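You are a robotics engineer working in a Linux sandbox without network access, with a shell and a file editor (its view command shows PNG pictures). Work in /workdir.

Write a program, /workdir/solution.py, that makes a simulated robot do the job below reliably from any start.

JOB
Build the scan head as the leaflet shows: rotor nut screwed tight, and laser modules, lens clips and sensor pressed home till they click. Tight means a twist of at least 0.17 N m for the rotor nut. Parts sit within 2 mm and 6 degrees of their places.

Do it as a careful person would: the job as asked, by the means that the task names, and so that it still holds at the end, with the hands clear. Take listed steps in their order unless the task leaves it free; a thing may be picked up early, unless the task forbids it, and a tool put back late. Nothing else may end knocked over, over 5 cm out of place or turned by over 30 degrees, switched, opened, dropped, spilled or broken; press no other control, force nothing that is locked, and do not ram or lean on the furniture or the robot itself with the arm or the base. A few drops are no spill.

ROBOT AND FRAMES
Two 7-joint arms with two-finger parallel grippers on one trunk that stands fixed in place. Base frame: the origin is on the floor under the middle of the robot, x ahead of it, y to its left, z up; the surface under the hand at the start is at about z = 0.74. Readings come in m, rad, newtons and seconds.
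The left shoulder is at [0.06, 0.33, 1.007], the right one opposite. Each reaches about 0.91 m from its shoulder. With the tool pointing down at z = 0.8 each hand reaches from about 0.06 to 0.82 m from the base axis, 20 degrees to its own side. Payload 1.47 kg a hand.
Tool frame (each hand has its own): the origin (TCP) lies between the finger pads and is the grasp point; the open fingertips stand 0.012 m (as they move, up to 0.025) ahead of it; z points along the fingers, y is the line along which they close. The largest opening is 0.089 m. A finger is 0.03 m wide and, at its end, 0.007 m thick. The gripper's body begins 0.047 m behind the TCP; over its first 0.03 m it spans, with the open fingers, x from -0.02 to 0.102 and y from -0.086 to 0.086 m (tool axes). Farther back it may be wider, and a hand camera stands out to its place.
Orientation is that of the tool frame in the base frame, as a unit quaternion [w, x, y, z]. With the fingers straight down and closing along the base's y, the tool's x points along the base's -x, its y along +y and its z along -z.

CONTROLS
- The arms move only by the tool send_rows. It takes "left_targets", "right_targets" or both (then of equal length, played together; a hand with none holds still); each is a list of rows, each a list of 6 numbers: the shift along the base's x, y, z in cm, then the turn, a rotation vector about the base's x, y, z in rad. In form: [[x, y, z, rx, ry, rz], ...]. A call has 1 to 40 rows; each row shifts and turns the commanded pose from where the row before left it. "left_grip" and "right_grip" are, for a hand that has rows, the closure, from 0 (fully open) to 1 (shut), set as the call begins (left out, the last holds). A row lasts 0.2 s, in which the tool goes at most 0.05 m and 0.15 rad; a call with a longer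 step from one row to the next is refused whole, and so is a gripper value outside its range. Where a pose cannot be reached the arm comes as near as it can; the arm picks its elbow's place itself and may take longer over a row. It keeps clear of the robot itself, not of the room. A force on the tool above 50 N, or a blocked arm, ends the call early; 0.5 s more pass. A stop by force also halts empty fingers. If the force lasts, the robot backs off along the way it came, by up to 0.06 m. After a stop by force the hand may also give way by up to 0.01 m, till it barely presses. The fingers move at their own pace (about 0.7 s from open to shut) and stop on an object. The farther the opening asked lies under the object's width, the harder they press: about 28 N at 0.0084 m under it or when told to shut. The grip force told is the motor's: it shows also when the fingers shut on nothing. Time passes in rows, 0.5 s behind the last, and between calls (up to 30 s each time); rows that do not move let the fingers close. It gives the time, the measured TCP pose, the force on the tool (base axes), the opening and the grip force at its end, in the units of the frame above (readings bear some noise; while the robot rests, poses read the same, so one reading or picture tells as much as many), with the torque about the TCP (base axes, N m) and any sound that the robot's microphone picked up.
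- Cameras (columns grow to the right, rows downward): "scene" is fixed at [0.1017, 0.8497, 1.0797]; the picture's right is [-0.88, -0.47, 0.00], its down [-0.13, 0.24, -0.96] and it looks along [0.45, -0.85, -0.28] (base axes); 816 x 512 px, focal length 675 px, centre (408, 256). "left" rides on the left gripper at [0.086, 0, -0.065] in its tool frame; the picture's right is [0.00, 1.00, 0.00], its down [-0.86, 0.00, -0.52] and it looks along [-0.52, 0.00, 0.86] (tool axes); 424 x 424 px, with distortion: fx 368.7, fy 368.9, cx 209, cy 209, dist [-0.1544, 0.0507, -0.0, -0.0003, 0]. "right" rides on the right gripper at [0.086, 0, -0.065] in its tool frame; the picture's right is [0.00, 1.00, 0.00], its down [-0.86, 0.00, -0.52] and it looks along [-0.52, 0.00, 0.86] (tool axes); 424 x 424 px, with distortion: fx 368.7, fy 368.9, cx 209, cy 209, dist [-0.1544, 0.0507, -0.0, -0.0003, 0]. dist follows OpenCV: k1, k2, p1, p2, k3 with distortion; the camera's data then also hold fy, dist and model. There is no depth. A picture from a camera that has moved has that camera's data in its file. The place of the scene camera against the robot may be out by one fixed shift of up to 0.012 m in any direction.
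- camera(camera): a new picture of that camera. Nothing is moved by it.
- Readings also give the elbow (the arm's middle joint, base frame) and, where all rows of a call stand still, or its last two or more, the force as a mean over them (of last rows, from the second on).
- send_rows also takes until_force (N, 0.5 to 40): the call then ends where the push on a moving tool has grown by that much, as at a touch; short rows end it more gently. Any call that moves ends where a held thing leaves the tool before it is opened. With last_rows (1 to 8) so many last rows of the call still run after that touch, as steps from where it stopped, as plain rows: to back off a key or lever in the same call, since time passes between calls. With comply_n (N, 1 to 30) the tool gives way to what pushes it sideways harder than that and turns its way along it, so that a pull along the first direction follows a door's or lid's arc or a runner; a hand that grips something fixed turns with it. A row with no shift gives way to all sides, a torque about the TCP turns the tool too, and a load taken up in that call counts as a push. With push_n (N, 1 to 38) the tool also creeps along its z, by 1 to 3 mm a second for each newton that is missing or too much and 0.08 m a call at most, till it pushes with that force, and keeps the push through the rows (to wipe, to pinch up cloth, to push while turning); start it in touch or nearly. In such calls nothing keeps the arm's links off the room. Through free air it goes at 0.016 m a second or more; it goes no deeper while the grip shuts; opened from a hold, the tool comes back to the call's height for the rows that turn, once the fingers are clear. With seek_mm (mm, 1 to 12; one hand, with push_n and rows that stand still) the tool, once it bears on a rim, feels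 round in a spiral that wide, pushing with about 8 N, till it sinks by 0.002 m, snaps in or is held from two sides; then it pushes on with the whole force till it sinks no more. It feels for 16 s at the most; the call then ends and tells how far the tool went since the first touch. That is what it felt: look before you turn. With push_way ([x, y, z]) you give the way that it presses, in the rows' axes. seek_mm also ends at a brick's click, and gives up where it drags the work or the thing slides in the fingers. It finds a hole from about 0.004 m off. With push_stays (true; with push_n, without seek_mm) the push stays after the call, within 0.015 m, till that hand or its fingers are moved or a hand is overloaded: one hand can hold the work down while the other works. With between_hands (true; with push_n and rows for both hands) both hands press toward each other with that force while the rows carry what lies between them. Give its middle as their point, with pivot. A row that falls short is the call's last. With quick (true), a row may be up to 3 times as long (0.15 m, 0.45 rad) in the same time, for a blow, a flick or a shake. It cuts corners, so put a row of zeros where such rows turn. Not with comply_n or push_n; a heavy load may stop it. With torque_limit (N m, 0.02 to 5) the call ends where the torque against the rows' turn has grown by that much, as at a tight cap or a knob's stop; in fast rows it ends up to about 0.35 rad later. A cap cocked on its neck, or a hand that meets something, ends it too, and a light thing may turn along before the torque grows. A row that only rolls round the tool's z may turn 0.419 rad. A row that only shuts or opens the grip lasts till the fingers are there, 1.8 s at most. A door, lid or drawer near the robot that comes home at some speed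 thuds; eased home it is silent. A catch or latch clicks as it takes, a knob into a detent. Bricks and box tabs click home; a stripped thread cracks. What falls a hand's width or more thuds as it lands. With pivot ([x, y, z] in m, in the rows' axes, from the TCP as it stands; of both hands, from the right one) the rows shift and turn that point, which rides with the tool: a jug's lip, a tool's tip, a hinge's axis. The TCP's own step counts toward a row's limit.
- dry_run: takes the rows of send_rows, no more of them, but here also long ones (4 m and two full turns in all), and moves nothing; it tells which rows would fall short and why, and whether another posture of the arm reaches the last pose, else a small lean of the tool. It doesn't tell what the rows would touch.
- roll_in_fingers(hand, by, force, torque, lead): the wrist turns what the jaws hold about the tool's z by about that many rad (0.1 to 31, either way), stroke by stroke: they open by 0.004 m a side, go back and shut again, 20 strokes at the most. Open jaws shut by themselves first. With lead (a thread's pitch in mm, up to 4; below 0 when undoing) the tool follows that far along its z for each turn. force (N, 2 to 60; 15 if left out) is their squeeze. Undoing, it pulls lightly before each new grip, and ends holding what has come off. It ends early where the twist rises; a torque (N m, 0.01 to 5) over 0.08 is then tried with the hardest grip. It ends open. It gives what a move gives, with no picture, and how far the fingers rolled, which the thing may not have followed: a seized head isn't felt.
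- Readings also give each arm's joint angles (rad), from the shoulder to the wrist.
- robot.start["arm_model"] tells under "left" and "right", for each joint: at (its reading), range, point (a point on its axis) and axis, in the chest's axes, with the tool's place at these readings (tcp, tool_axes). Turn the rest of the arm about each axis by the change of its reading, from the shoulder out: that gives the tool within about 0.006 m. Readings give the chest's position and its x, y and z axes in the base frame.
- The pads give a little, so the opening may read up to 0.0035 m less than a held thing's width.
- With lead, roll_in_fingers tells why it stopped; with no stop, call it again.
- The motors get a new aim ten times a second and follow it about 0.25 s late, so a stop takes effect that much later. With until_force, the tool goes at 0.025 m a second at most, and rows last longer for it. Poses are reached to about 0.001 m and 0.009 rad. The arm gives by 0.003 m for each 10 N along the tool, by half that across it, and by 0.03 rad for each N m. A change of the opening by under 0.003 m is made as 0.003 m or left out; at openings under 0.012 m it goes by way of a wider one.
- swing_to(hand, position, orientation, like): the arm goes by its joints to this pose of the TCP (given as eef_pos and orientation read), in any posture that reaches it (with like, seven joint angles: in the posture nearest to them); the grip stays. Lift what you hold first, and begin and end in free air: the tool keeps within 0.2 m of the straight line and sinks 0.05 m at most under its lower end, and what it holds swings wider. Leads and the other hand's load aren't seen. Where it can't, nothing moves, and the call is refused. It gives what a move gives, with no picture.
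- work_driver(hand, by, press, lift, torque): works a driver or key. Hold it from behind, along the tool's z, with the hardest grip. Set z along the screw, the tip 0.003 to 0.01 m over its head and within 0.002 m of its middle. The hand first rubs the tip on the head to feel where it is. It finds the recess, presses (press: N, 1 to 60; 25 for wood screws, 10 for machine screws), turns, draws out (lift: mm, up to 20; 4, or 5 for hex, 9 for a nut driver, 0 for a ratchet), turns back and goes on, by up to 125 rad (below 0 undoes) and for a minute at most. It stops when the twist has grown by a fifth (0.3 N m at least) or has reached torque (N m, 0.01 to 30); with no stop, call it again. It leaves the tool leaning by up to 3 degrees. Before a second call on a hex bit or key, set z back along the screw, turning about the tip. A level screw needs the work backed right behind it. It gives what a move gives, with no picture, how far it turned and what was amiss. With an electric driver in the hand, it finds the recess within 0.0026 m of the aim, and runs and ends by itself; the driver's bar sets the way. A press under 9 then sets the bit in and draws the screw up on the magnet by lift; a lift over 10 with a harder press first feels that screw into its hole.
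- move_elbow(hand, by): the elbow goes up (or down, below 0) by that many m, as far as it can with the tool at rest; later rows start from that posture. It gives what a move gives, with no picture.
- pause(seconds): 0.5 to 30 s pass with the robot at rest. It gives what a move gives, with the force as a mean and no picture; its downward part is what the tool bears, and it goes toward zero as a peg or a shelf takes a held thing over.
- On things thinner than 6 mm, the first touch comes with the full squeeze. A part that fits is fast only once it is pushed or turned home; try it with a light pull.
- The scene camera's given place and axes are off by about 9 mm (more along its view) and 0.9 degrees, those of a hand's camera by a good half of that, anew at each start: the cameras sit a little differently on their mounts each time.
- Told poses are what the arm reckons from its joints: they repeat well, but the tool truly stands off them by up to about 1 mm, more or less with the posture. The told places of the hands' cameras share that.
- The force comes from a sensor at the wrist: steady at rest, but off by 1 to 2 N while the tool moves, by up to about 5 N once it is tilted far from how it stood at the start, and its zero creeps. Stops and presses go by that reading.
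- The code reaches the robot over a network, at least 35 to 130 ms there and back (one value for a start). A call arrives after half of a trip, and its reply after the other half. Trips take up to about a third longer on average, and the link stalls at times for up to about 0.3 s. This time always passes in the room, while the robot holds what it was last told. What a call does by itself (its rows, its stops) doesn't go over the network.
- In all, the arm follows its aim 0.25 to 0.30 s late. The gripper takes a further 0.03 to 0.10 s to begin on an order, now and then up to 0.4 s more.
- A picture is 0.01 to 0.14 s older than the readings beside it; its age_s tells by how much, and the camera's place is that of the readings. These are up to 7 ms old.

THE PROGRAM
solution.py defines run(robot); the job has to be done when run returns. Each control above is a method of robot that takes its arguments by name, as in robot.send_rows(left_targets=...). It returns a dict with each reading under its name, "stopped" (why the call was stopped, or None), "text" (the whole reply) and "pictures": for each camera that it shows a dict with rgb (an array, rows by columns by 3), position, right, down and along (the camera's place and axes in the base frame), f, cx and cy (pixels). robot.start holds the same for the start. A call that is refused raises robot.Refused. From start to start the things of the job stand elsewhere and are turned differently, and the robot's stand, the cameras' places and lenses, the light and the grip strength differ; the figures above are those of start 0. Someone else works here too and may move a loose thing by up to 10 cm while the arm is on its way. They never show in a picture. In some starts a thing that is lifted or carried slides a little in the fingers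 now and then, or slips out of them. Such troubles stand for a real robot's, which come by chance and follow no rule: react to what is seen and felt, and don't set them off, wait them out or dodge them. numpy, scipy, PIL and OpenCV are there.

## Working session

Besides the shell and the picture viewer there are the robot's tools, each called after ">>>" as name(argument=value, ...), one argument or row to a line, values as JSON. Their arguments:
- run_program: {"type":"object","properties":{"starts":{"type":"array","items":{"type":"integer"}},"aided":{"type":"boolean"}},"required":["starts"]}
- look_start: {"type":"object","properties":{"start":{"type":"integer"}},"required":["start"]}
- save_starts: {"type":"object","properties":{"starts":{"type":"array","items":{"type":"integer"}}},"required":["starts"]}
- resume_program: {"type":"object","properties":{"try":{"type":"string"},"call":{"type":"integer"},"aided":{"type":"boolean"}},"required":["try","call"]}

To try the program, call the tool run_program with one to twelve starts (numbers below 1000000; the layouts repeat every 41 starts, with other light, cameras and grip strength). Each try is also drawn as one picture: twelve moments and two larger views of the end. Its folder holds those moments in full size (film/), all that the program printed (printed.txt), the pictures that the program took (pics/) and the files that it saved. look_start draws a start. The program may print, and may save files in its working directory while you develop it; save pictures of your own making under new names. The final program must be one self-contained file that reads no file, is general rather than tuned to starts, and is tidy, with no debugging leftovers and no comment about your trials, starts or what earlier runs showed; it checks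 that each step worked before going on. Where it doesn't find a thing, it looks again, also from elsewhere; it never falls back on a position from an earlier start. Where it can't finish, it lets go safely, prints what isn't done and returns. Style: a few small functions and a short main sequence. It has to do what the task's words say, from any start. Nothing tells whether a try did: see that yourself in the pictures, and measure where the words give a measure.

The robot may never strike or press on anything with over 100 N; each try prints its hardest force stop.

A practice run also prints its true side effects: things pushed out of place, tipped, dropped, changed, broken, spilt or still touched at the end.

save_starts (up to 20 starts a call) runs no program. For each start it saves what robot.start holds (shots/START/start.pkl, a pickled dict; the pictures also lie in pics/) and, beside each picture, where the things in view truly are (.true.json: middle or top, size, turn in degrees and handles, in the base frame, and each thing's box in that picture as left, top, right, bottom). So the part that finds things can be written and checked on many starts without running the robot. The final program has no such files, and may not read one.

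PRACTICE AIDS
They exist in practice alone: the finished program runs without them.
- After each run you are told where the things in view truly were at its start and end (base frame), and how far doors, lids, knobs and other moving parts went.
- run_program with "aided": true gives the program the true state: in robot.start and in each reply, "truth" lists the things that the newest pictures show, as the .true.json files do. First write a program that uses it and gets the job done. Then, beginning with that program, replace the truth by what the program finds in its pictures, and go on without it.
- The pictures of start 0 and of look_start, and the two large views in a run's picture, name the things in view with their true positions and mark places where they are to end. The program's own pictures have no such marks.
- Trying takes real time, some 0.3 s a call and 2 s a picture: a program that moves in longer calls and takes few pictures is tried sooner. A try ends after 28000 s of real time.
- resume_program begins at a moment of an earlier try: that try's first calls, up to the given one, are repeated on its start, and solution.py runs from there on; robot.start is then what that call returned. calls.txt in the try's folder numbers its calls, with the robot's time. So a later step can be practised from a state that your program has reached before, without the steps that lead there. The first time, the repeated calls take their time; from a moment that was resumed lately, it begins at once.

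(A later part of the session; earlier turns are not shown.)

```bash
cd /workdir/dev; cat src/f_world.py src/g_plan.py
```

```text
# ---------------------------------------------------------------- what is where

@dataclass(eq=False)
class Part:
    kind: Kind
    T: np.ndarray
    place: int = None      # which of its kind's places it has been put in
    perched: bool = False  # whether it may lie askew, or on something

    @property
    def middle(self):
        return apply(self.T, self.kind.middle)

    def whole_in(self, view):
        return view.shows(apply(self.T, self.kind.body), view.open).all()

    def clashes(self, other):
        return self.kind.holds_point(self.T, other.middle) or other.kind.holds_point(other.T, self.middle)


class Bench:
    """The plate, the leaflet and the parts, as last seen."""

    def __init__(self, plate):
        self.plate, self.parts = plate, []
        self.lost = plate[:3, 3]               # where a part last went missing
        self.upset, self.jolted = False, []    # whether any may have fallen; those in place that it may have hit
        self.leaflets = [plate @ seat(x, 200) for x in (-130, 130)]  # anywhere here, till it has been seen

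    def scene(self, without=None):
        return [(BASE_PLATE, self.plate)] + [(p.kind.model, p.T) for p in self.parts if p is not without]

    def furniture(self):
        return [(FURNITURE, self.plate)] + [(LEAFLET, T) for T in self.leaflets]

    def relief(self, without=None):
        return Relief(self.scene(without) + self.furniture())

    def loose(self, kind=None):
        return [p for p in self.parts if p.place is None and kind in (None, p.kind)]

    def surplus(self, kind):
        return sum(p.kind is kind for p in self.parts) - len(kind.seats)

    def free(self, kind):
        """The numbers of a kind's places that are still empty."""
        return [i for i in range(len(kind.seats)) if not any(p.kind is kind and p.place == i for p in self.parts)]

    def due(self):
        """The kinds of the parts that are still to go in, in their order."""
        return [kind for kind in KINDS for _ in self.free(kind)]

    def near(self, spot, distance):
        return [p for p in self.parts if norm((p.middle - spot)[:2]) < distance]

    def covers(self, spot):
        """Whether a spot is over the bench, rather than past its front edge or among the work beside this."""
        x, y, _ = apply(inv(self.plate), spot)
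        if x < -0.4:  # the next table
            return y > -0.28 and x > (-0.445 if -0.05 < y < 0.18 else -0.53)
        return y > -0.2 and x < 0.5

    def admits(self, part, old=None):
        """Whether a part can be where it seems to be."""
        return (self.covers(part.middle) and apply(part.T, part.kind.body)[:, 2].min() > BENCH_Z - 5 * MM
                and not any(part.clashes(other) for other in self.parts if other is not old))

    def notice(self, view, without=None):
        """Brings the loose parts up to date with a picture, and adds those that are new in it."""
        for part in self.loose():
            if part is not without and not part.perched and part.whole_in(view):
                found = fit(part.kind.model, part.T, [view], self.scene(part), RESTING, (4, 3, 2))
                if found.expected > 20 and found.share < 0.4:
                    self.identify(view, part.middle, part.kind.colour, part)
        for spot, colour in blots(view, self.scene() + self.furniture()):
            if self.covers(spot) and not self.near(spot, 0.022):
                self.identify(view, spot, colour)

    def identify(self, view, spot, colour, old=None):
        """Notes the part that a picture shows at a spot, in place of the old note."""
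        kinds = [kind for kind in KINDS if kind.colour == colour]
        for guess in guesses(view, spot, kinds, self.scene(old), self.upset)[:1]:
            part = Part(guess.kind, guess.T)
            if part.whole_in(view) and guess.evidence > SURE and self.admits(part, old):
                self.parts = [p for p in self.parts if p is not old] + [part]

    def lose(self, part):
        self.parts.remove(part)
        self.lost = part.middle


class Relief:
    """How high things stand over each spot of the bench."""
    CORNER, STEP, SHAPE = np.array([0, -0.9]), 1.5 * MM, (1200, 800)

    def __init__(self, scene):
        self.maps = {0: np.full(self.SHAPE, BENCH_Z, np.float32)}
        hulls = [apply(T, corners) for model, T in scene for corners in model.hulls]
        for corners in sorted(hulls, key=lambda corners: corners[:, 2].max()):
            cv2.fillConvexPoly(self.maps[0], cv2.convexHull(self.cells(corners)), corners[:, 2].max())

    def cells(self, points):
        return ((points[..., :2] - self.CORNER) / self.STEP + 0.5).astype(np.int32)

    def room(self, points, margin):
        """The least height of each set of points over whatever stands within the margin of them."""
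        if margin not in self.maps:
            size = 2 * round(margin / self.STEP) + 1
            shape = cv2.MORPH_ELLIPSE if size < 20 else cv2.MORPH_RECT
            self.maps[margin] = cv2.dilate(self.maps[0], cv2.getStructuringElement(shape, (size, size)))
        u, v = np.moveaxis(self.cells(points), -1, 0)
        under = self.maps[margin][v.clip(0, self.SHAPE[0] - 1), u.clip(0, self.SHAPE[1] - 1)]
        return (points[..., 2] - under).min(-1)


# ---------------------------------------------------------------- choosing holds

@dataclass(eq=False)
class Hold:
    G: np.ndarray  # the tool's pose in the part's frame
    width: float
    cost: float
    fitting: bool = False
    gap: float = 5 * MM  # between an open finger and the part


@cache
def hand_points(width, gap):
    """Points all over the fingers, from shut on this width to open, and over the rest of the hand."""
    def filled(pieces, spacing):
        points = []
        for rings, _ in pieces:
            low, high = rings.min((0, 1)), rings.max((0, 1))
            grid = np.array(list(product(*map(np.linspace, low, high, ((high - low) / spacing + 2).astype(int)))))
            points.append(grid[((grid == low) | (grid == high)).any(1)])
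        return np.vstack(points)

    fingers, rest = hand_pieces(width, gap)
    return filled(fingers, 8 * MM), filled(rest, 22 * MM)


SHIFTS = np.mgrid[-18:19, -24:25].reshape(2, -1).T  # mm of the fingertips from the part's middle: aside, ahead


def hold_grid(kind, y, z):
    """For these tool axes and each of the shifts: the tool's pose, the fingertips' place, and how deep they hold."""
    x, points = np.cross(y, z), kind.outline
    low, high = (points @ y).min(), (points @ y).max()
    tips = kind.middle + y * ((low + high) / 2 - kind.middle @ y) + SHIFTS @ [x, z] * MM
    ahead, aside = (tips @ z)[:, None], (tips @ x)[:, None]
    depths = np.min([np.minimum(ahead - MM - face @ z, 15 * MM - abs(aside - face @ x)).max(1)
                     for face in (points[points @ y < low + 0.6 * MM], points[points @ y > high - 0.6 * MM])], 0)
    tools = np.tile(pose(rotation=np.array([x, y, z]).T), (len(tips), 1, 1))
    tools[:, :3, 3] = tips - z * fingertip(high - low)
    return tools, tips, depths, round(high - low, 4)


def best_hold(kind, y, z, ups, margin, fitting=False):
    """The deepest hold with these tool axes that keeps the fingers so many mm off the bench, for each way up."""
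    tools, tips, depths, width = hold_grid(kind, y, z)
    worth = depths - abs(SHIFTS[:, 0]) * 0.2 * MM - SHIFTS[:, 1] * 0.01 * MM
    for up in ups:
        worth[tips @ up - 16 * MM * abs(np.cross(y, z) @ up) < (kind.body @ up).min() + margin * MM] = -1
    best = worth.argmax()
    return Hold(tools[best].copy(), width, 0.6 - 40 * depths[best], fitting) if worth[best] > 2 * MM else None


@cache
def holds(kind):
    """The ways to take a part: to fit it, to carry it as it rests, and to turn it to another rest."""
    found = []
    for number, line in enumerate(kind.grips):
        for y, quarter, degrees in product((line, -line), range(4), (-25, -12, 0, 12, 25, 45)):
            z = rot(y * np.radians(90 * quarter + degrees)) @ (X if abs(y[2]) > 0.5 else -Z)
            ups = [up for up in kind.rests + kind.falls if up @ z < -0.4 and abs(up @ y) < 0.1]
            if number < kind.fitting and z[2] < -0.999:
                found.append(best_hold(kind, y, z, [Z], kind.bare, True))
            else:
                found += [best_hold(kind, y, z, [up], 2) for up in ups]
            found += [best_hold(kind, y, z, pair, 1.5) for pair in combinations(ups, 2)]
    return list({(hold.G.round(5).tobytes(), hold.fitting): hold for hold in found if hold}.values())


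def moved(poses, points):
    return points @ poses[:, :3, :3].transpose(0, 2, 1) + poses[:, None, :3, 3]


def hold_costs(arms, options, poses, relief, slant=0.15):
    """For each pose of a part, each arm and each hold: how awkward it is; infinite if it can't be done."""
    costs, tried = np.full((len(poses), len(arms), len(options)), np.inf), []
    for h, hold in enumerate(options):
        tools, (fingers, hand) = poses @ hold.G, hand_points(hold.width, hold.gap)
        which = np.flatnonzero((tools[:, 2, 2] < -0.35) & (abs(tools[:, 2, 1]) < slant))
        which = which[relief.room(moved(tools[which], fingers), 1.5 * MM) > 0.3 * MM]
        which = which[relief.room(moved(tools[which], hand), 9 * MM) > 3 * MM]
        tight = relief.room(moved(tools[which], fingers), 4.5 * MM) < 0
        lean = np.arccos(-tools[which, 2, 2].clip(-1))
        tried += [(p, h, tools[p], cost) for p, cost in zip(which, hold.cost + 0.7 * tight + 0.6 * lean)]
    if tried:
        p, h, tools, cost = map(np.array, zip(*tried))
        for a, arm in enumerate(arms):
            joints, wrists, good = arm.postures(tools)
            stretch = norm(wrists - arm.shoulder, axis=1)
            good &= (relief.room(wrists[:, None], 0.06) > 0.06) & (stretch < 0.633) & (abs(joints[:, 6]) < 2.85)
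            cramped = 8 * np.maximum(0.26 - stretch, 0) + 5 * np.maximum(joints[:, 0] - 1.2, 0)
            costs[p[good], a, h[good]] = (cost + cramped + 4 * np.maximum(stretch - 0.55, 0))[good]
    return costs


def exposure(spots):
    """How far spots in the plate's frame lie out toward the bench's edges, where a part that slips may be lost."""
    return np.maximum(-0.07 - spots[..., 1], 0) + np.maximum(abs(spots[..., 0]) - 0.27, 0)


def spare_poses(kind, ups, plate, relief, seed):
    """Poses in which a part could be left on the bench, and the risk of each: it may be near
    other things or the bench's edge, or stand on an edge of its own and tip over."""
    chance = np.random.default_rng(seed)
    spots = chance.uniform((-0.34, -0.155, -0.012), (0.32, 0.2, -0.012), (4000, 1, 3))
    rim = np.insert(np.vstack([disc(kind.radius + 0.008, 12), disc(0.012, 5)]), 2, 0, axis=1)
    spots = spots[relief.room(apply(plate, spots + rim), 9 * MM) > 0][:300]
    poses = np.array([kind.resting(ups[chance.integers(len(ups))], x, y, chance.uniform(0, 360))
                      for x, y, _ in apply(plate, spots[:, 0])])
    tippy = (moved(poses, kind.body)[..., 2] < BENCH_Z + 0.01 * MM).sum(1) < 3
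    return poses, 0.6 * (relief.room(apply(plate, spots), 0.06) < 0) + 12 * exposure(spots[:, 0]) + 4 * tippy


@dataclass
class Step:
    arm: Arm
    part: Part
    hold: Hold
    goal: np.ndarray  # where the part is to go
    place: int        # which of its places that is; None for a spot on the bench


def next_step(arms, bench, part):
    """The first move of the easiest way to bring a part into a free place; None if there is no way."""
    kind, relief = part.kind, bench.relief(part)
    places = [(i, bench.plate @ kind.seats[i] @ spin(360 * k / kind.folds))
              for i in bench.free(kind) for k in range(kind.folds)]
    numbers, goals = map(list, zip(*places))
    here = hold_costs(arms, holds(kind), part.T[None], relief)[0]
    there = hold_costs(arms, holds(kind), np.array(goals), relief) + [0 if h.fitting else np.inf for h in holds(kind)]
    for seed in range(3):
        if np.isfinite(here + there).any() or np.isinf(here).all():
            break
        spare, risks = spare_poses(kind, [Z] * 3 + kind.rests + kind.falls, bench.plate, relief, seed)
        costs = hold_costs(arms, holds(kind), spare, relief)
        detour = 1.5 + risks + norm(spare[:, :2, 3] - goals[0][:2, 3], axis=1)
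        onward = there.min(0)
        for _ in range(4):
            stop = costs + ((costs + onward).min((1, 2)) + detour)[:, None, None]
            onward = np.minimum(onward, stop.min(0))
        numbers, goals, there = numbers + [None] * len(spare), goals + list(spare), np.vstack([there, stop])
    total = here + there + 3 * norm(np.array(goals)[:, :2, 3] - part.middle[:2], axis=1)[:, None, None]
    g, a, h = np.unravel_index(total.argmin(), total.shape)
    return Step(arms[a], part, holds(kind)[h], goals[g], numbers[g]) if np.isfinite(total.min()) else None


@cache
def odd_holds(kind):
    """Many more holds, shallow and off-centre ones too, for a part that leans or is hemmed in."""
    found = []
    for line, side, degrees in product(kind.grips + [Y] * (kind is LASER), (1, -1), range(0, 360, 15)):
        y, poor = side * line, kind is LASER and line is Y  # its emitter gives a poor hold
        z = rot(y * np.radians(degrees)) @ (X if abs(y[2]) > 0.5 else -Z)
        tools, _, depths, width = hold_grid(kind, y, z)
        for aside, deep in product((-12, -6, 0, 6, 12), (3, 5, 8, 12)):
            which = np.flatnonzero((SHIFTS[:, 0] == aside) & (depths > deep * MM))
            if len(which):
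                found.append(Hold(tools[which[0]].copy(), width, 1.5 - deep / 8 + abs(aside) / 20 + poor, gap=3 * MM))
    return found


def askew(part, hold, degrees):
    """A hold that is turned off the faces of a resting part, so that the fingers square it up as they shut."""
    G = inv(part.T) @ pose(part.middle) @ spin(degrees) @ pose(-part.middle) @ part.T @ hold.G
    half = abs(apply(inv(G), part.kind.body)[:, 1]).max()
    return Hold(G, hold.width, hold.cost + abs(degrees) / 15, gap=round(half - hold.width / 2 + 3 * MM, 3))


def spare_spot(arm, bench, part, hold, seed):
    """A handy pose on the bench to leave a part in with this hold, flat if that can be; None if there is none."""
    kind, up, y, relief = part.kind, part.T[2, :3], hold.G[:3, 1], bench.relief(part)
    flat = sorted((face for face in [*kind.rests, *kind.falls, -X, -Y, -Z] if face @ up > 0.7 and abs(face @ y) < 0.1),
                  key=lambda face: -face @ up)
    for face in flat[:1] + [unit(up - y * (up @ y))]:
        spare, risks = spare_poses(kind, [face], bench.plate, relief, seed)
        costs = hold_costs([arm], [hold], spare, relief)[:, 0, 0] + 2 * risks
        costs += 5 * norm(spare[:, :3, 3] - part.middle, axis=1)
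        costs += 30 * np.maximum(norm(spare[:, :2, 3] - arm.shoulder[:2], axis=1) - 0.58, 0)
        if np.isfinite(costs.min()):
            return spare[costs.argmin()]


def way_out(arms, bench, part):
    """A move that takes a part to an open spot by whatever hold there is; None if there is none."""
    turns = () if part.perched else (-35, -18, 18, 35)
    options = odd_holds(part.kind) + [askew(part, hold, degrees) for hold in holds(part.kind) for degrees in turns]
    costs = hold_costs(arms, options, part.T[None], bench.relief(part), 0.7)[0]
    fingertips = np.array([apply(part.T @ h.G, hand_points(h.width, h.gap)[0])[:, 2].min() for h in options])
    costs += 3 * (fingertips < apply(part.T, part.kind.body)[:, 2].min() + MM)  # it couldn't be set down so
    for a, h in np.transpose(np.unravel_index(costs.argsort(None)[:12], costs.shape)):
        goal = spare_spot(arms[a], bench, part, options[h], h) if np.isfinite(costs[a, h]) else None
        if goal is not None:
            return Step(arms[a], part, options[h], goal, None)
```

```bash
cd /workdir/dev; cat src/h_travel.py src/i_acts.py
```

```text
# ---------------------------------------------------------------- getting about

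STRIDE = np.array([0.9, 0.9, 0.9, 0.9, 0.9, 0.9, 3])  # rad a joint in one swing


@dataclass
class Load:
    part: Part
    hold: Hold
    T: np.ndarray  # the part's pose in the tool frame


def bulk(arm):
    """Points all over the hand and what it holds, in the tool frame."""
    held = [apply(arm.load.T, arm.load.part.kind.outline[::4])] if arm.load else []
    return np.vstack([*hand_points(round(arm.width, 3), 0), *held])


def headroom(arm, relief, tools, wrists):
    return np.minimum(relief.room(moved(tools, bulk(arm)), 0.012), relief.room(wrists[:, None], 0.06) - 0.06)


def route(arm, relief, goal, height):
    """The lowest free way from over the tool to over the goal: its two ends, and postures along it."""
    ends, drawn_in = np.array([arm.aim, goal]), np.array([0, -0.4, 0, 1.2, 0, 1.5, 0])
    lowest = moved(ends, bulk(arm))[..., 2].min(1)
    for detour, level in product((False, True), BENCH_Z + np.arange(height, 0.3, 0.02)):
        tops = np.array([raised(T, rise * (rise > 0.008)) for T, rise in zip(ends, level - lowest)])
        (first, last), _, good = arm.postures(tops)
        if np.allclose(tops[0], arm.aim):
            first = arm.reading("joint angles")
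        stops = [first, *[drawn_in + q * (1, 0, 0, 0, 0, 0, 1) for q in (first, last) if detour], last]
        path = np.vstack([np.linspace(a, b, 16 * int(max(abs(b - a) / STRIDE) + 1) + 1)[1:]
                          for a, b in zip(stops, stops[1:])])
        tools, pivots, _ = arm.chain(path)
        if (good[1] and pivots[:, 5, 0].min() > 0.1 and headroom(arm, relief, tools, pivots[:, 5]).min() > 0.014
                and moved(tools, bulk(arm))[..., 2].min() > BENCH_Z + height - 0.012):
            return tops, path[15::16]
    raise NoWay("there is no free way")


def check(stopped):
    if stopped:
        raise Trouble(f"a move was stopped: {stopped}")


def travel(arm, bench, goal, parking=False):
    """Takes the tool up, across and down to a pose, with the other arm out of the way."""
    if not parking:
        park(arm.other, bench)
    arm.parked, relief = False, bench.relief(arm.load and arm.load.part)
    for height in (0.05, 0.09, 0.15):
        with suppress(NoWay):
            (start, end), postures = route(arm, relief, goal, height)
            if not np.allclose(start, arm.aim):
                check(arm.move(start))
            for T, joints in zip([*arm.chain(postures)[0][:-1], end], postures):
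                check(arm.swing(T, joints))
            return np.allclose(end, goal) or check(arm.move(goal, until_force=8))
    arm.barred.append(arm.postures(goal[None])[0][0])
    raise NoWay("there is no free way")


def park(arm, bench):
    if not arm.parked:
        side = np.sign(arm.shoulder[1])
        travel(arm, bench, pose([0.27, 0.58 * side, 1.05], rot(Z * -0.9 * side) @ DOWN), parking=True)
        arm.parked = True


def look_at(arms, bench, spot, distance, pitches=(0, 0.25, 0.5), yaws=range(0, 360, 15)):
    """A picture of a spot from the handiest side that gives a free view; None if there is none."""
    turns = np.array([rot(Z * np.radians(yaw)) @ rot(Y * pitch) @ DOWN for pitch in pitches for yaw in yaws])
    tools = np.array([pose(spot - R @ (MOUNT[:3, 3] + distance * MOUNT[:3, 2]), R) for R in turns])
    relief, options = bench.relief(), []
    sight_lines = spot + (moved(tools, MOUNT[None, :3, 3]) - spot) * np.linspace(0.2, 0.6, 12)[:, None]
    costs = np.repeat(np.arange(len(pitches)), len(yaws)) + 3 * (relief.room(sight_lines, 0.012) < 0.012)
    for arm in arms:
        joints, wrists, good = arm.postures(tools)
        good &= headroom(arm, relief, tools, wrists) > 0.025
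        effort = 0.3 * abs(joints - arm.reading("joint angles")).max(1) + 3 * norm(spot - arm.shoulder)
        options += [(cost, arm, T) for cost, T in zip((costs + effort)[good], tools[good])]
    for _, arm, T in sorted(options, key=lambda option: option[0])[:40:8]:
        try:
            travel(arm, bench, T)
            return arm.look()
        except Trouble:
            continue


# ---------------------------------------------------------------- looking round

ROUGHLY, FROM_AFAR = spread(10, 10, 1, 1), (20, 12, 7, 4, 2, 2)


def first_sight(arms):
    """The plate's rough pose, from where the hands start, high over the bench, or else from round there."""
    views = []
    for shift in (0 * Y, 0.12 * Y, -0.24 * Y, 0.12 * Y - 0.1 * X):
        for arm in arms:
            check(arm.move(pose(shift) @ arm.aim))
            views.append(arm.look())
        plate = find_plate(views)
        if any(fit(BASE_PLATE, plate, [view], [], ROUGHLY, FROM_AFAR).evidence > 10 for view in views):
            return plate
    raise Lost("the base plate was not found")


def calibrate(arm, bench):
    """Finds the camera's true seat on the hand, and the plate, from pictures of the plate from all sides."""
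    spot, sightings = apply(bench.plate, np.array([-0.05 * np.sign(arm.shoulder[1]), -0.02, 0])), []
    for count, pitch in enumerate((0.5, -0.1, 0.2, -0.1, 0.2, 0.5, -0.1, 0.2)):
        view = look_at([arm], bench, spot, 0.22, (pitch, pitch / 2), np.arange(-30, 31, 15) + 90 * count)
        found = view and fit(BASE_PLATE, bench.plate, [view], [], ROUGHLY, FROM_AFAR)
        if found and found.share > 0.7:
            sightings.append((view, found))
            arm.correction, bench.plate = calibrated(sightings, bench.plate)
        if len(sightings) == 4:
            return
    if len(sightings) < 2:
        raise Lost("the base plate was not seen clearly")


def survey(arms, bench):
    """Calibrates both cameras, and finds the leaflet and the loose parts."""
    views = []
    for arm, side in zip(arms, (-1, 1)):
        calibrate(arm, bench)
        for x, y in ((0.03, -0.08), (0.03, 0.19), (0.3, 0.17), (0.3, -0.07)):
            views.append(look_at([arm], bench, apply(bench.plate, np.array([side * x, y, 0])), 0.34, (0.5, 0.3)))
    bench.leaflets = [find_leaflet([view for view in views[1::4] + views[2::4] if view], bench.plate)]
    for view in filter(None, views):
        bench.notice(view)
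    for kind in KINDS:
        if bench.surplus(kind) < 0:
            search(arms, bench, kind)


def plate_seen(views, bench, others):
    """The plate's pose as the pictures of one hand show it."""
    found = fit(BASE_PLATE, bench.plate, views, others, spread(2, 1, 0.3, 0.3), (8, 5, 3, 2))
    return found.T if found.share > 0.45 else bench.plate


def all_round(arms, bench, spot):
    """Pictures of a spot from four sides, their poses put right by the plate that they show."""
    views = [look_at(arms, bench, spot, 0.25, (0.25, 0.1, 0.45), range(yaw - 30, yaw + 31, 15))
             for yaw in (0, 90, 180, 270)]
    for own in filter(None, ([view for view in views if view and view.side == arm.side] for arm in arms)):
        shift = bench.plate @ inv(plate_seen(own, bench, bench.scene()[1:]))
        for view in own:
            view.T = shift @ view.T
    return list(filter(None, views))


def hunt(arms, bench, kind, spot, reach):
    """Notes and returns a part that lies anyhow within reach of a spot, on the plate too; None if there is none."""
    spot = np.r_[spot[:2], BENCH_Z + 0.028]
    views = all_round(arms, bench, spot)
    for found in fallen_poses(views, kind, spot, reach, bench.scene(), bench.furniture()) if len(views) > 1 else []:
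        flat = kind.settled(found.T)
        part = Part(kind, found.T, perched=True) if flat is None else Part(kind, flat)
        if found.evidence > 4 and bench.admits(part):
            bench.parts.append(part)
            return part


def sits_right(part, views, bench, place):
    found = fit(part.kind.model, place, views, bench.scene(part), spread(2, 2, 6, 3), (6, 4, 3, 2, 2))
    shift = apply(found.T, part.kind.middle) - apply(place, part.kind.middle)
    return found.evidence >= 0 and norm(shift) < 1.8 * MM and norm(offset(found.T, place)[3:]) < np.radians(4.5)


def review(arms, bench, parts):
    """Looks whether parts sit right in their places; those that don't are to be taken out again."""
    views = parts and all_round(arms, bench, np.mean([part.middle for part in parts], 0))
    for part in parts:
        if views and not sits_right(part, views, bench, part.T):
            part.place, part.perched = None, True


def reconsidered(ranked, part, view, others):
    """Guesses at a part, weighed with one more picture; with fresh ones as long as none convinces."""
    ranked = distinct([weighed(guess, view, others) for guess in ranked], 4 * MM, 4)
    for kinds, enough in (([part.kind], SURE), ([k for k in KINDS if k.colour == part.kind.colour], 3)):
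        if not ranked or ranked[0].evidence < enough:
            noted = weighed(Guess(part.kind, part.T, 0), view, others)
            ranked = distinct([noted, *guesses(view, part.middle, kinds, others, True)], 4 * MM, 4)
    return ranked


def close_look(arms, bench, part):
    """The likeliest guess at a part from close by, and from more sides if in doubt; also the last picture."""
    top = np.degrees(np.arctan2(part.T[1, 2], part.T[0, 2]))  # one that lies tells most from the side of its top
    ranked, views = [], []
    for turns, distance in (([180], 0.19), ([0], 0.19), ([90, 270], 0.21), ([45, 135, 225, 315], 0.28)):
        yaws = top + np.add.outer(turns, range(-40, 41, 20)).ravel()
        view = look_at(arms, bench, part.middle, distance, (0, 0.2, 0.45), yaws)
        if view:
            views.append(view)
            ranked = reconsidered(ranked, part, view, bench.scene(part))
            lead = [guess.evidence for guess in ranked] + [0]
            if lead[0] > max(lead[1] + 0.9, SURE) or (lead[0] < 0.5 and len(views) > 1):
                break
    return (ranked[0], views[-1]) if views else (None, None)


def inspect(arms, bench, part):
    """Settles what a loose part is and how it lies. Returns it; None if it is gone."""
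    if part.perched:
        bench.lose(part)
        part = hunt(arms, bench, part.kind, part.middle, 0.025)
        if not part or part.perched:
            return part
    best, view = close_look(arms, bench, part)
    there = best and best.evidence > SURE and bench.covers(apply(best.T, best.kind.middle))
    if there:
        part.kind, part.T = best.kind, best.T
        bench.parts = [p for p in bench.parts if p is part or p.place is not None or not p.clashes(part)]
    else:
        bench.lose(part)
    if view:
        bench.notice(view, part)
    return part if there else None


def search(arms, bench, kind):
    """Looks for a missing part: among those of which there are too many, then outward from where one was lost."""
    spots = apply(bench.plate, np.array(list(product(np.linspace(-0.38, 0.38, 5), (-0.13, 0.02, 0.17, 0.3), [-0.014]))))
    spots = [np.r_[bench.lost[:2], BENCH_Z], *sorted(spots, key=lambda spot: norm(spot - bench.lost))]
    for part in bench.loose():
        if part in bench.parts and bench.surplus(part.kind) > 0 > bench.surplus(kind):
            inspect(arms, bench, part)
    for pitches, first, last in (((0.4, 0.2), 0, 345), ((0, 0.2), 30, 150), ((0, 0.2), 210, 330)):
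        for count, spot in enumerate(spots):
            if bench.surplus(kind) >= 0:
                return
            view = look_at(arms, bench, spot, 0.29, pitches, range(first, last + 1, 15))
            if view:
                bench.notice(view)
            if bench.upset and bench.surplus(kind) < 0 and count < 12:
                hunt(arms, bench, kind, spot, 0.1)
        bench.upset = True


# ---------------------------------------------------------------- handling parts

NUT_PITCH, NUT_THREAD, NUT_TWIST = 1.0, 6.5 * MM, 0.24  # mm a turn; how far it is screwed down; N m


def backed(tool, distance):
    """The tool's pose as far up from this one as it gets between the part's faces."""
    return pose(distance * unit(Z - tool[:3, 1] * tool[2, 1])) @ tool


def draw_back(arm, hold):
    arm.grip(hold.width + 2 * hold.gap)
    arm.move(backed(arm.aim, 0.04))


def pick(arm, bench, part, hold):
    """Takes a part, after a last look at it."""
    kind = part.kind
    arm.grip(hold.width + 2 * hold.gap)
    travel(arm, bench, backed(part.T @ hold.G, 0.035))
    found = fit(kind.model, part.T, [arm.look()], bench.scene(part), RESTING, (8, 5, 3, 2))
    doubted, part.place, part.perched = part.perched, None, True  # in doubt, till it is in the hand
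    if found.share > 0.45:
        part.T = found.T
    elif found.expected > 10 and not doubted:
        raise Trouble(f"a {kind.name} doesn't lie as it seemed to")
    goal = part.T @ hold.G
    if arm.move(backed(goal, 0.028), goal, until_force=5):  # the fingertips may have met the bench, and given way
        arm.move(backed(goal, 1.5 * MM), until_force=5)
    if norm(offset(arm.tool, goal)[:3]) < 3.5 * MM:
        arm.grip(0)
    if abs(arm.width - hold.width) > 2.5 * MM:
        arm.barred.append(arm.reading("joint angles"))
        draw_back(arm, hold)
        raise Trouble(f"the fingers missed a {kind.name}")
    T, part.perched = inv(arm.tool) @ part.T, False
    arm.load = Load(part, hold, pose([T[0, 3], inv(hold.G)[1, 3], T[2, 3]], hold.G[:3, :3].T))


def bring_in(arm, bench):
    """Takes the held part away from the bench's edges, just clear of the top, as far as the way is free."""
    part, start = arm.load.part, raised(arm.aim, 6 * MM)
    shifts = (np.insert(disc(0.11, 16), 2, 0, axis=1)[:, None] * np.linspace(0, 1, 12)[:, None]).reshape(-1, 3)
    tools = np.array([pose(shift) @ start for shift in shifts])
    _, wrists, good = arm.postures(tools)
    good &= headroom(arm, bench.relief(part), tools, wrists) > 2 * MM
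    risks = exposure(apply(inv(bench.plate), part.middle + shifts)) + 0.2 * norm(shifts, axis=1)
    gains = (risks[0] - risks) * good.reshape(16, 12).cumprod(1).ravel()
    if gains.max() > 0.012:
        check(arm.move(start, tools[gains.argmax()], until_force=8))


def let_go(arm):
    load, arm.load = arm.load, None
    load.part.T = arm.tool @ load.T
    draw_back(arm, load.hold)


def lower(arm, goal, start, force):
    """Lowers the held part to a pose till it bears; returns how far above that pose it is."""
    path = [raised(goal, height) @ inv(arm.load.T) for height in np.arange(start, -0.0025, -0.002)]
    arm.move(*path, until_force=force)
    return above(arm, goal)


def above(arm, goal):
    if arm.width < arm.load.hold.width - 3 * MM:
        raise Trouble(f"a {arm.load.part.kind.name} has slipped out")
    return offset(arm.tool @ arm.load.T, goal)[2]


def set_down(arm, bench, goal):
    """Leaves the held part on the bench."""
    part = arm.load.part
    travel(arm, bench, raised(goal, 0.03) @ inv(arm.load.T))
    height = lower(arm, goal, 0.016, 3)
    if height > 2.5 * MM:  # a jolt of the arm can feel like a touch
        height = lower(arm, goal, height, 3)
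    if height > 0.011:
        bench.notice(arm.look(), part)
        raise Trouble("something is in the way on the bench")
    let_go(arm)
    part.T = raised(part.T, -height)


def line_up(arm, bench, place):
    """Brings the held part over its place. Returns the place as the camera sees it from there."""
    part = arm.load.part
    travel(arm, bench, raised(place, (part.kind.entry + 9) * MM) @ inv(arm.load.T))
    view = arm.look()
    others = bench.scene(part)[1:] + [(part.kind.model, view.tool @ arm.load.T)]
    return plate_seen([view], bench, others) @ inv(bench.plate) @ place


def screw(arm):
    """Turns the nut down till the wrist feels that it is tight; takes it off again if it doesn't get there."""
    start = arm.tool
    for _ in range(4):
        stopped = arm.call("roll_in_fingers", hand=arm.side, by=22, force=25, torque=NUT_TWIST, lead=NUT_PITCH)
        arm.aim = arm.tool
        if "torque asked" in (stopped or "") and offset(start, arm.tool)[2] > 0.4 * NUT_THREAD:
            return
    for _ in range(3):
        if arm.width > arm.load.hold.width + 3 * MM:
            arm.call("roll_in_fingers", hand=arm.side, by=-31, force=40, lead=-NUT_PITCH)
            arm.aim = arm.tool
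    raise Trouble("the rotor nut did not get tight")


def sink(arm, kind, rest):
    """Lowers the held part into its place by feel, and presses it till it clicks if it is to."""
    arm.heard = ""
    if lower(arm, rest, (kind.entry + 4) * MM - NUT_THREAD * (kind is NUT), 4) > 1.5 * MM or kind.clicks:
        arm.move(arm.aim, push_n=18 if kind.clicks else 8, seek_mm=3)
    if kind.clicks and "snap" not in arm.heard and above(arm, rest) < 6 * MM:
        arm.move(*[arm.aim] * 8, push_n=30)
    if "snap" not in arm.heard and (above(arm, rest) > 4.5 * MM or kind.clicks):
        raise Trouble(f"a {kind.name} did not go in")


def put_in(arm, bench, place, number):
    """Puts the held part into its place by sight and feel, lets go and checks it."""
    part, kind = arm.load.part, arm.load.part.kind
    seen = line_up(arm, bench, place)
    sink(arm, kind, raised(seen, NUT_THREAD * (kind is NUT)))
    if kind is NUT:
        screw(arm)
    let_go(arm)
    part.T, part.place = place, number
    if not (kind.clicks or kind is NUT or sits_right(part, [arm.look()], bench, seen)):
        review([arm, arm.other], bench, [part])


def recover(arm, bench):
    """Leaves the hand empty after a step that went wrong, and finds what has slipped out of it."""
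    part, bench.upset = arm.load.part, True
    for seed in range(4):
        part.T = arm.tool @ arm.load.T
        arm.grip(0)
        if arm.width < 2 * MM:
            let_go(arm)
            bench.lose(part)
            bench.jolted = [near for near in bench.near(bench.lost, 0.09) if near.kind in UNFASTENED]
            return hunt([arm, arm.other], bench, part.kind, bench.lost, 0.09)
        goal = spare_spot(arm, bench, part, arm.load.hold, seed)
        if goal is not None:
            with suppress(Trouble):
                return set_down(arm, bench, goal)
    arm.move(raised(arm.aim, BENCH_Z - part.middle[2]), until_force=3)
    let_go(arm)
    part.perched = True
```

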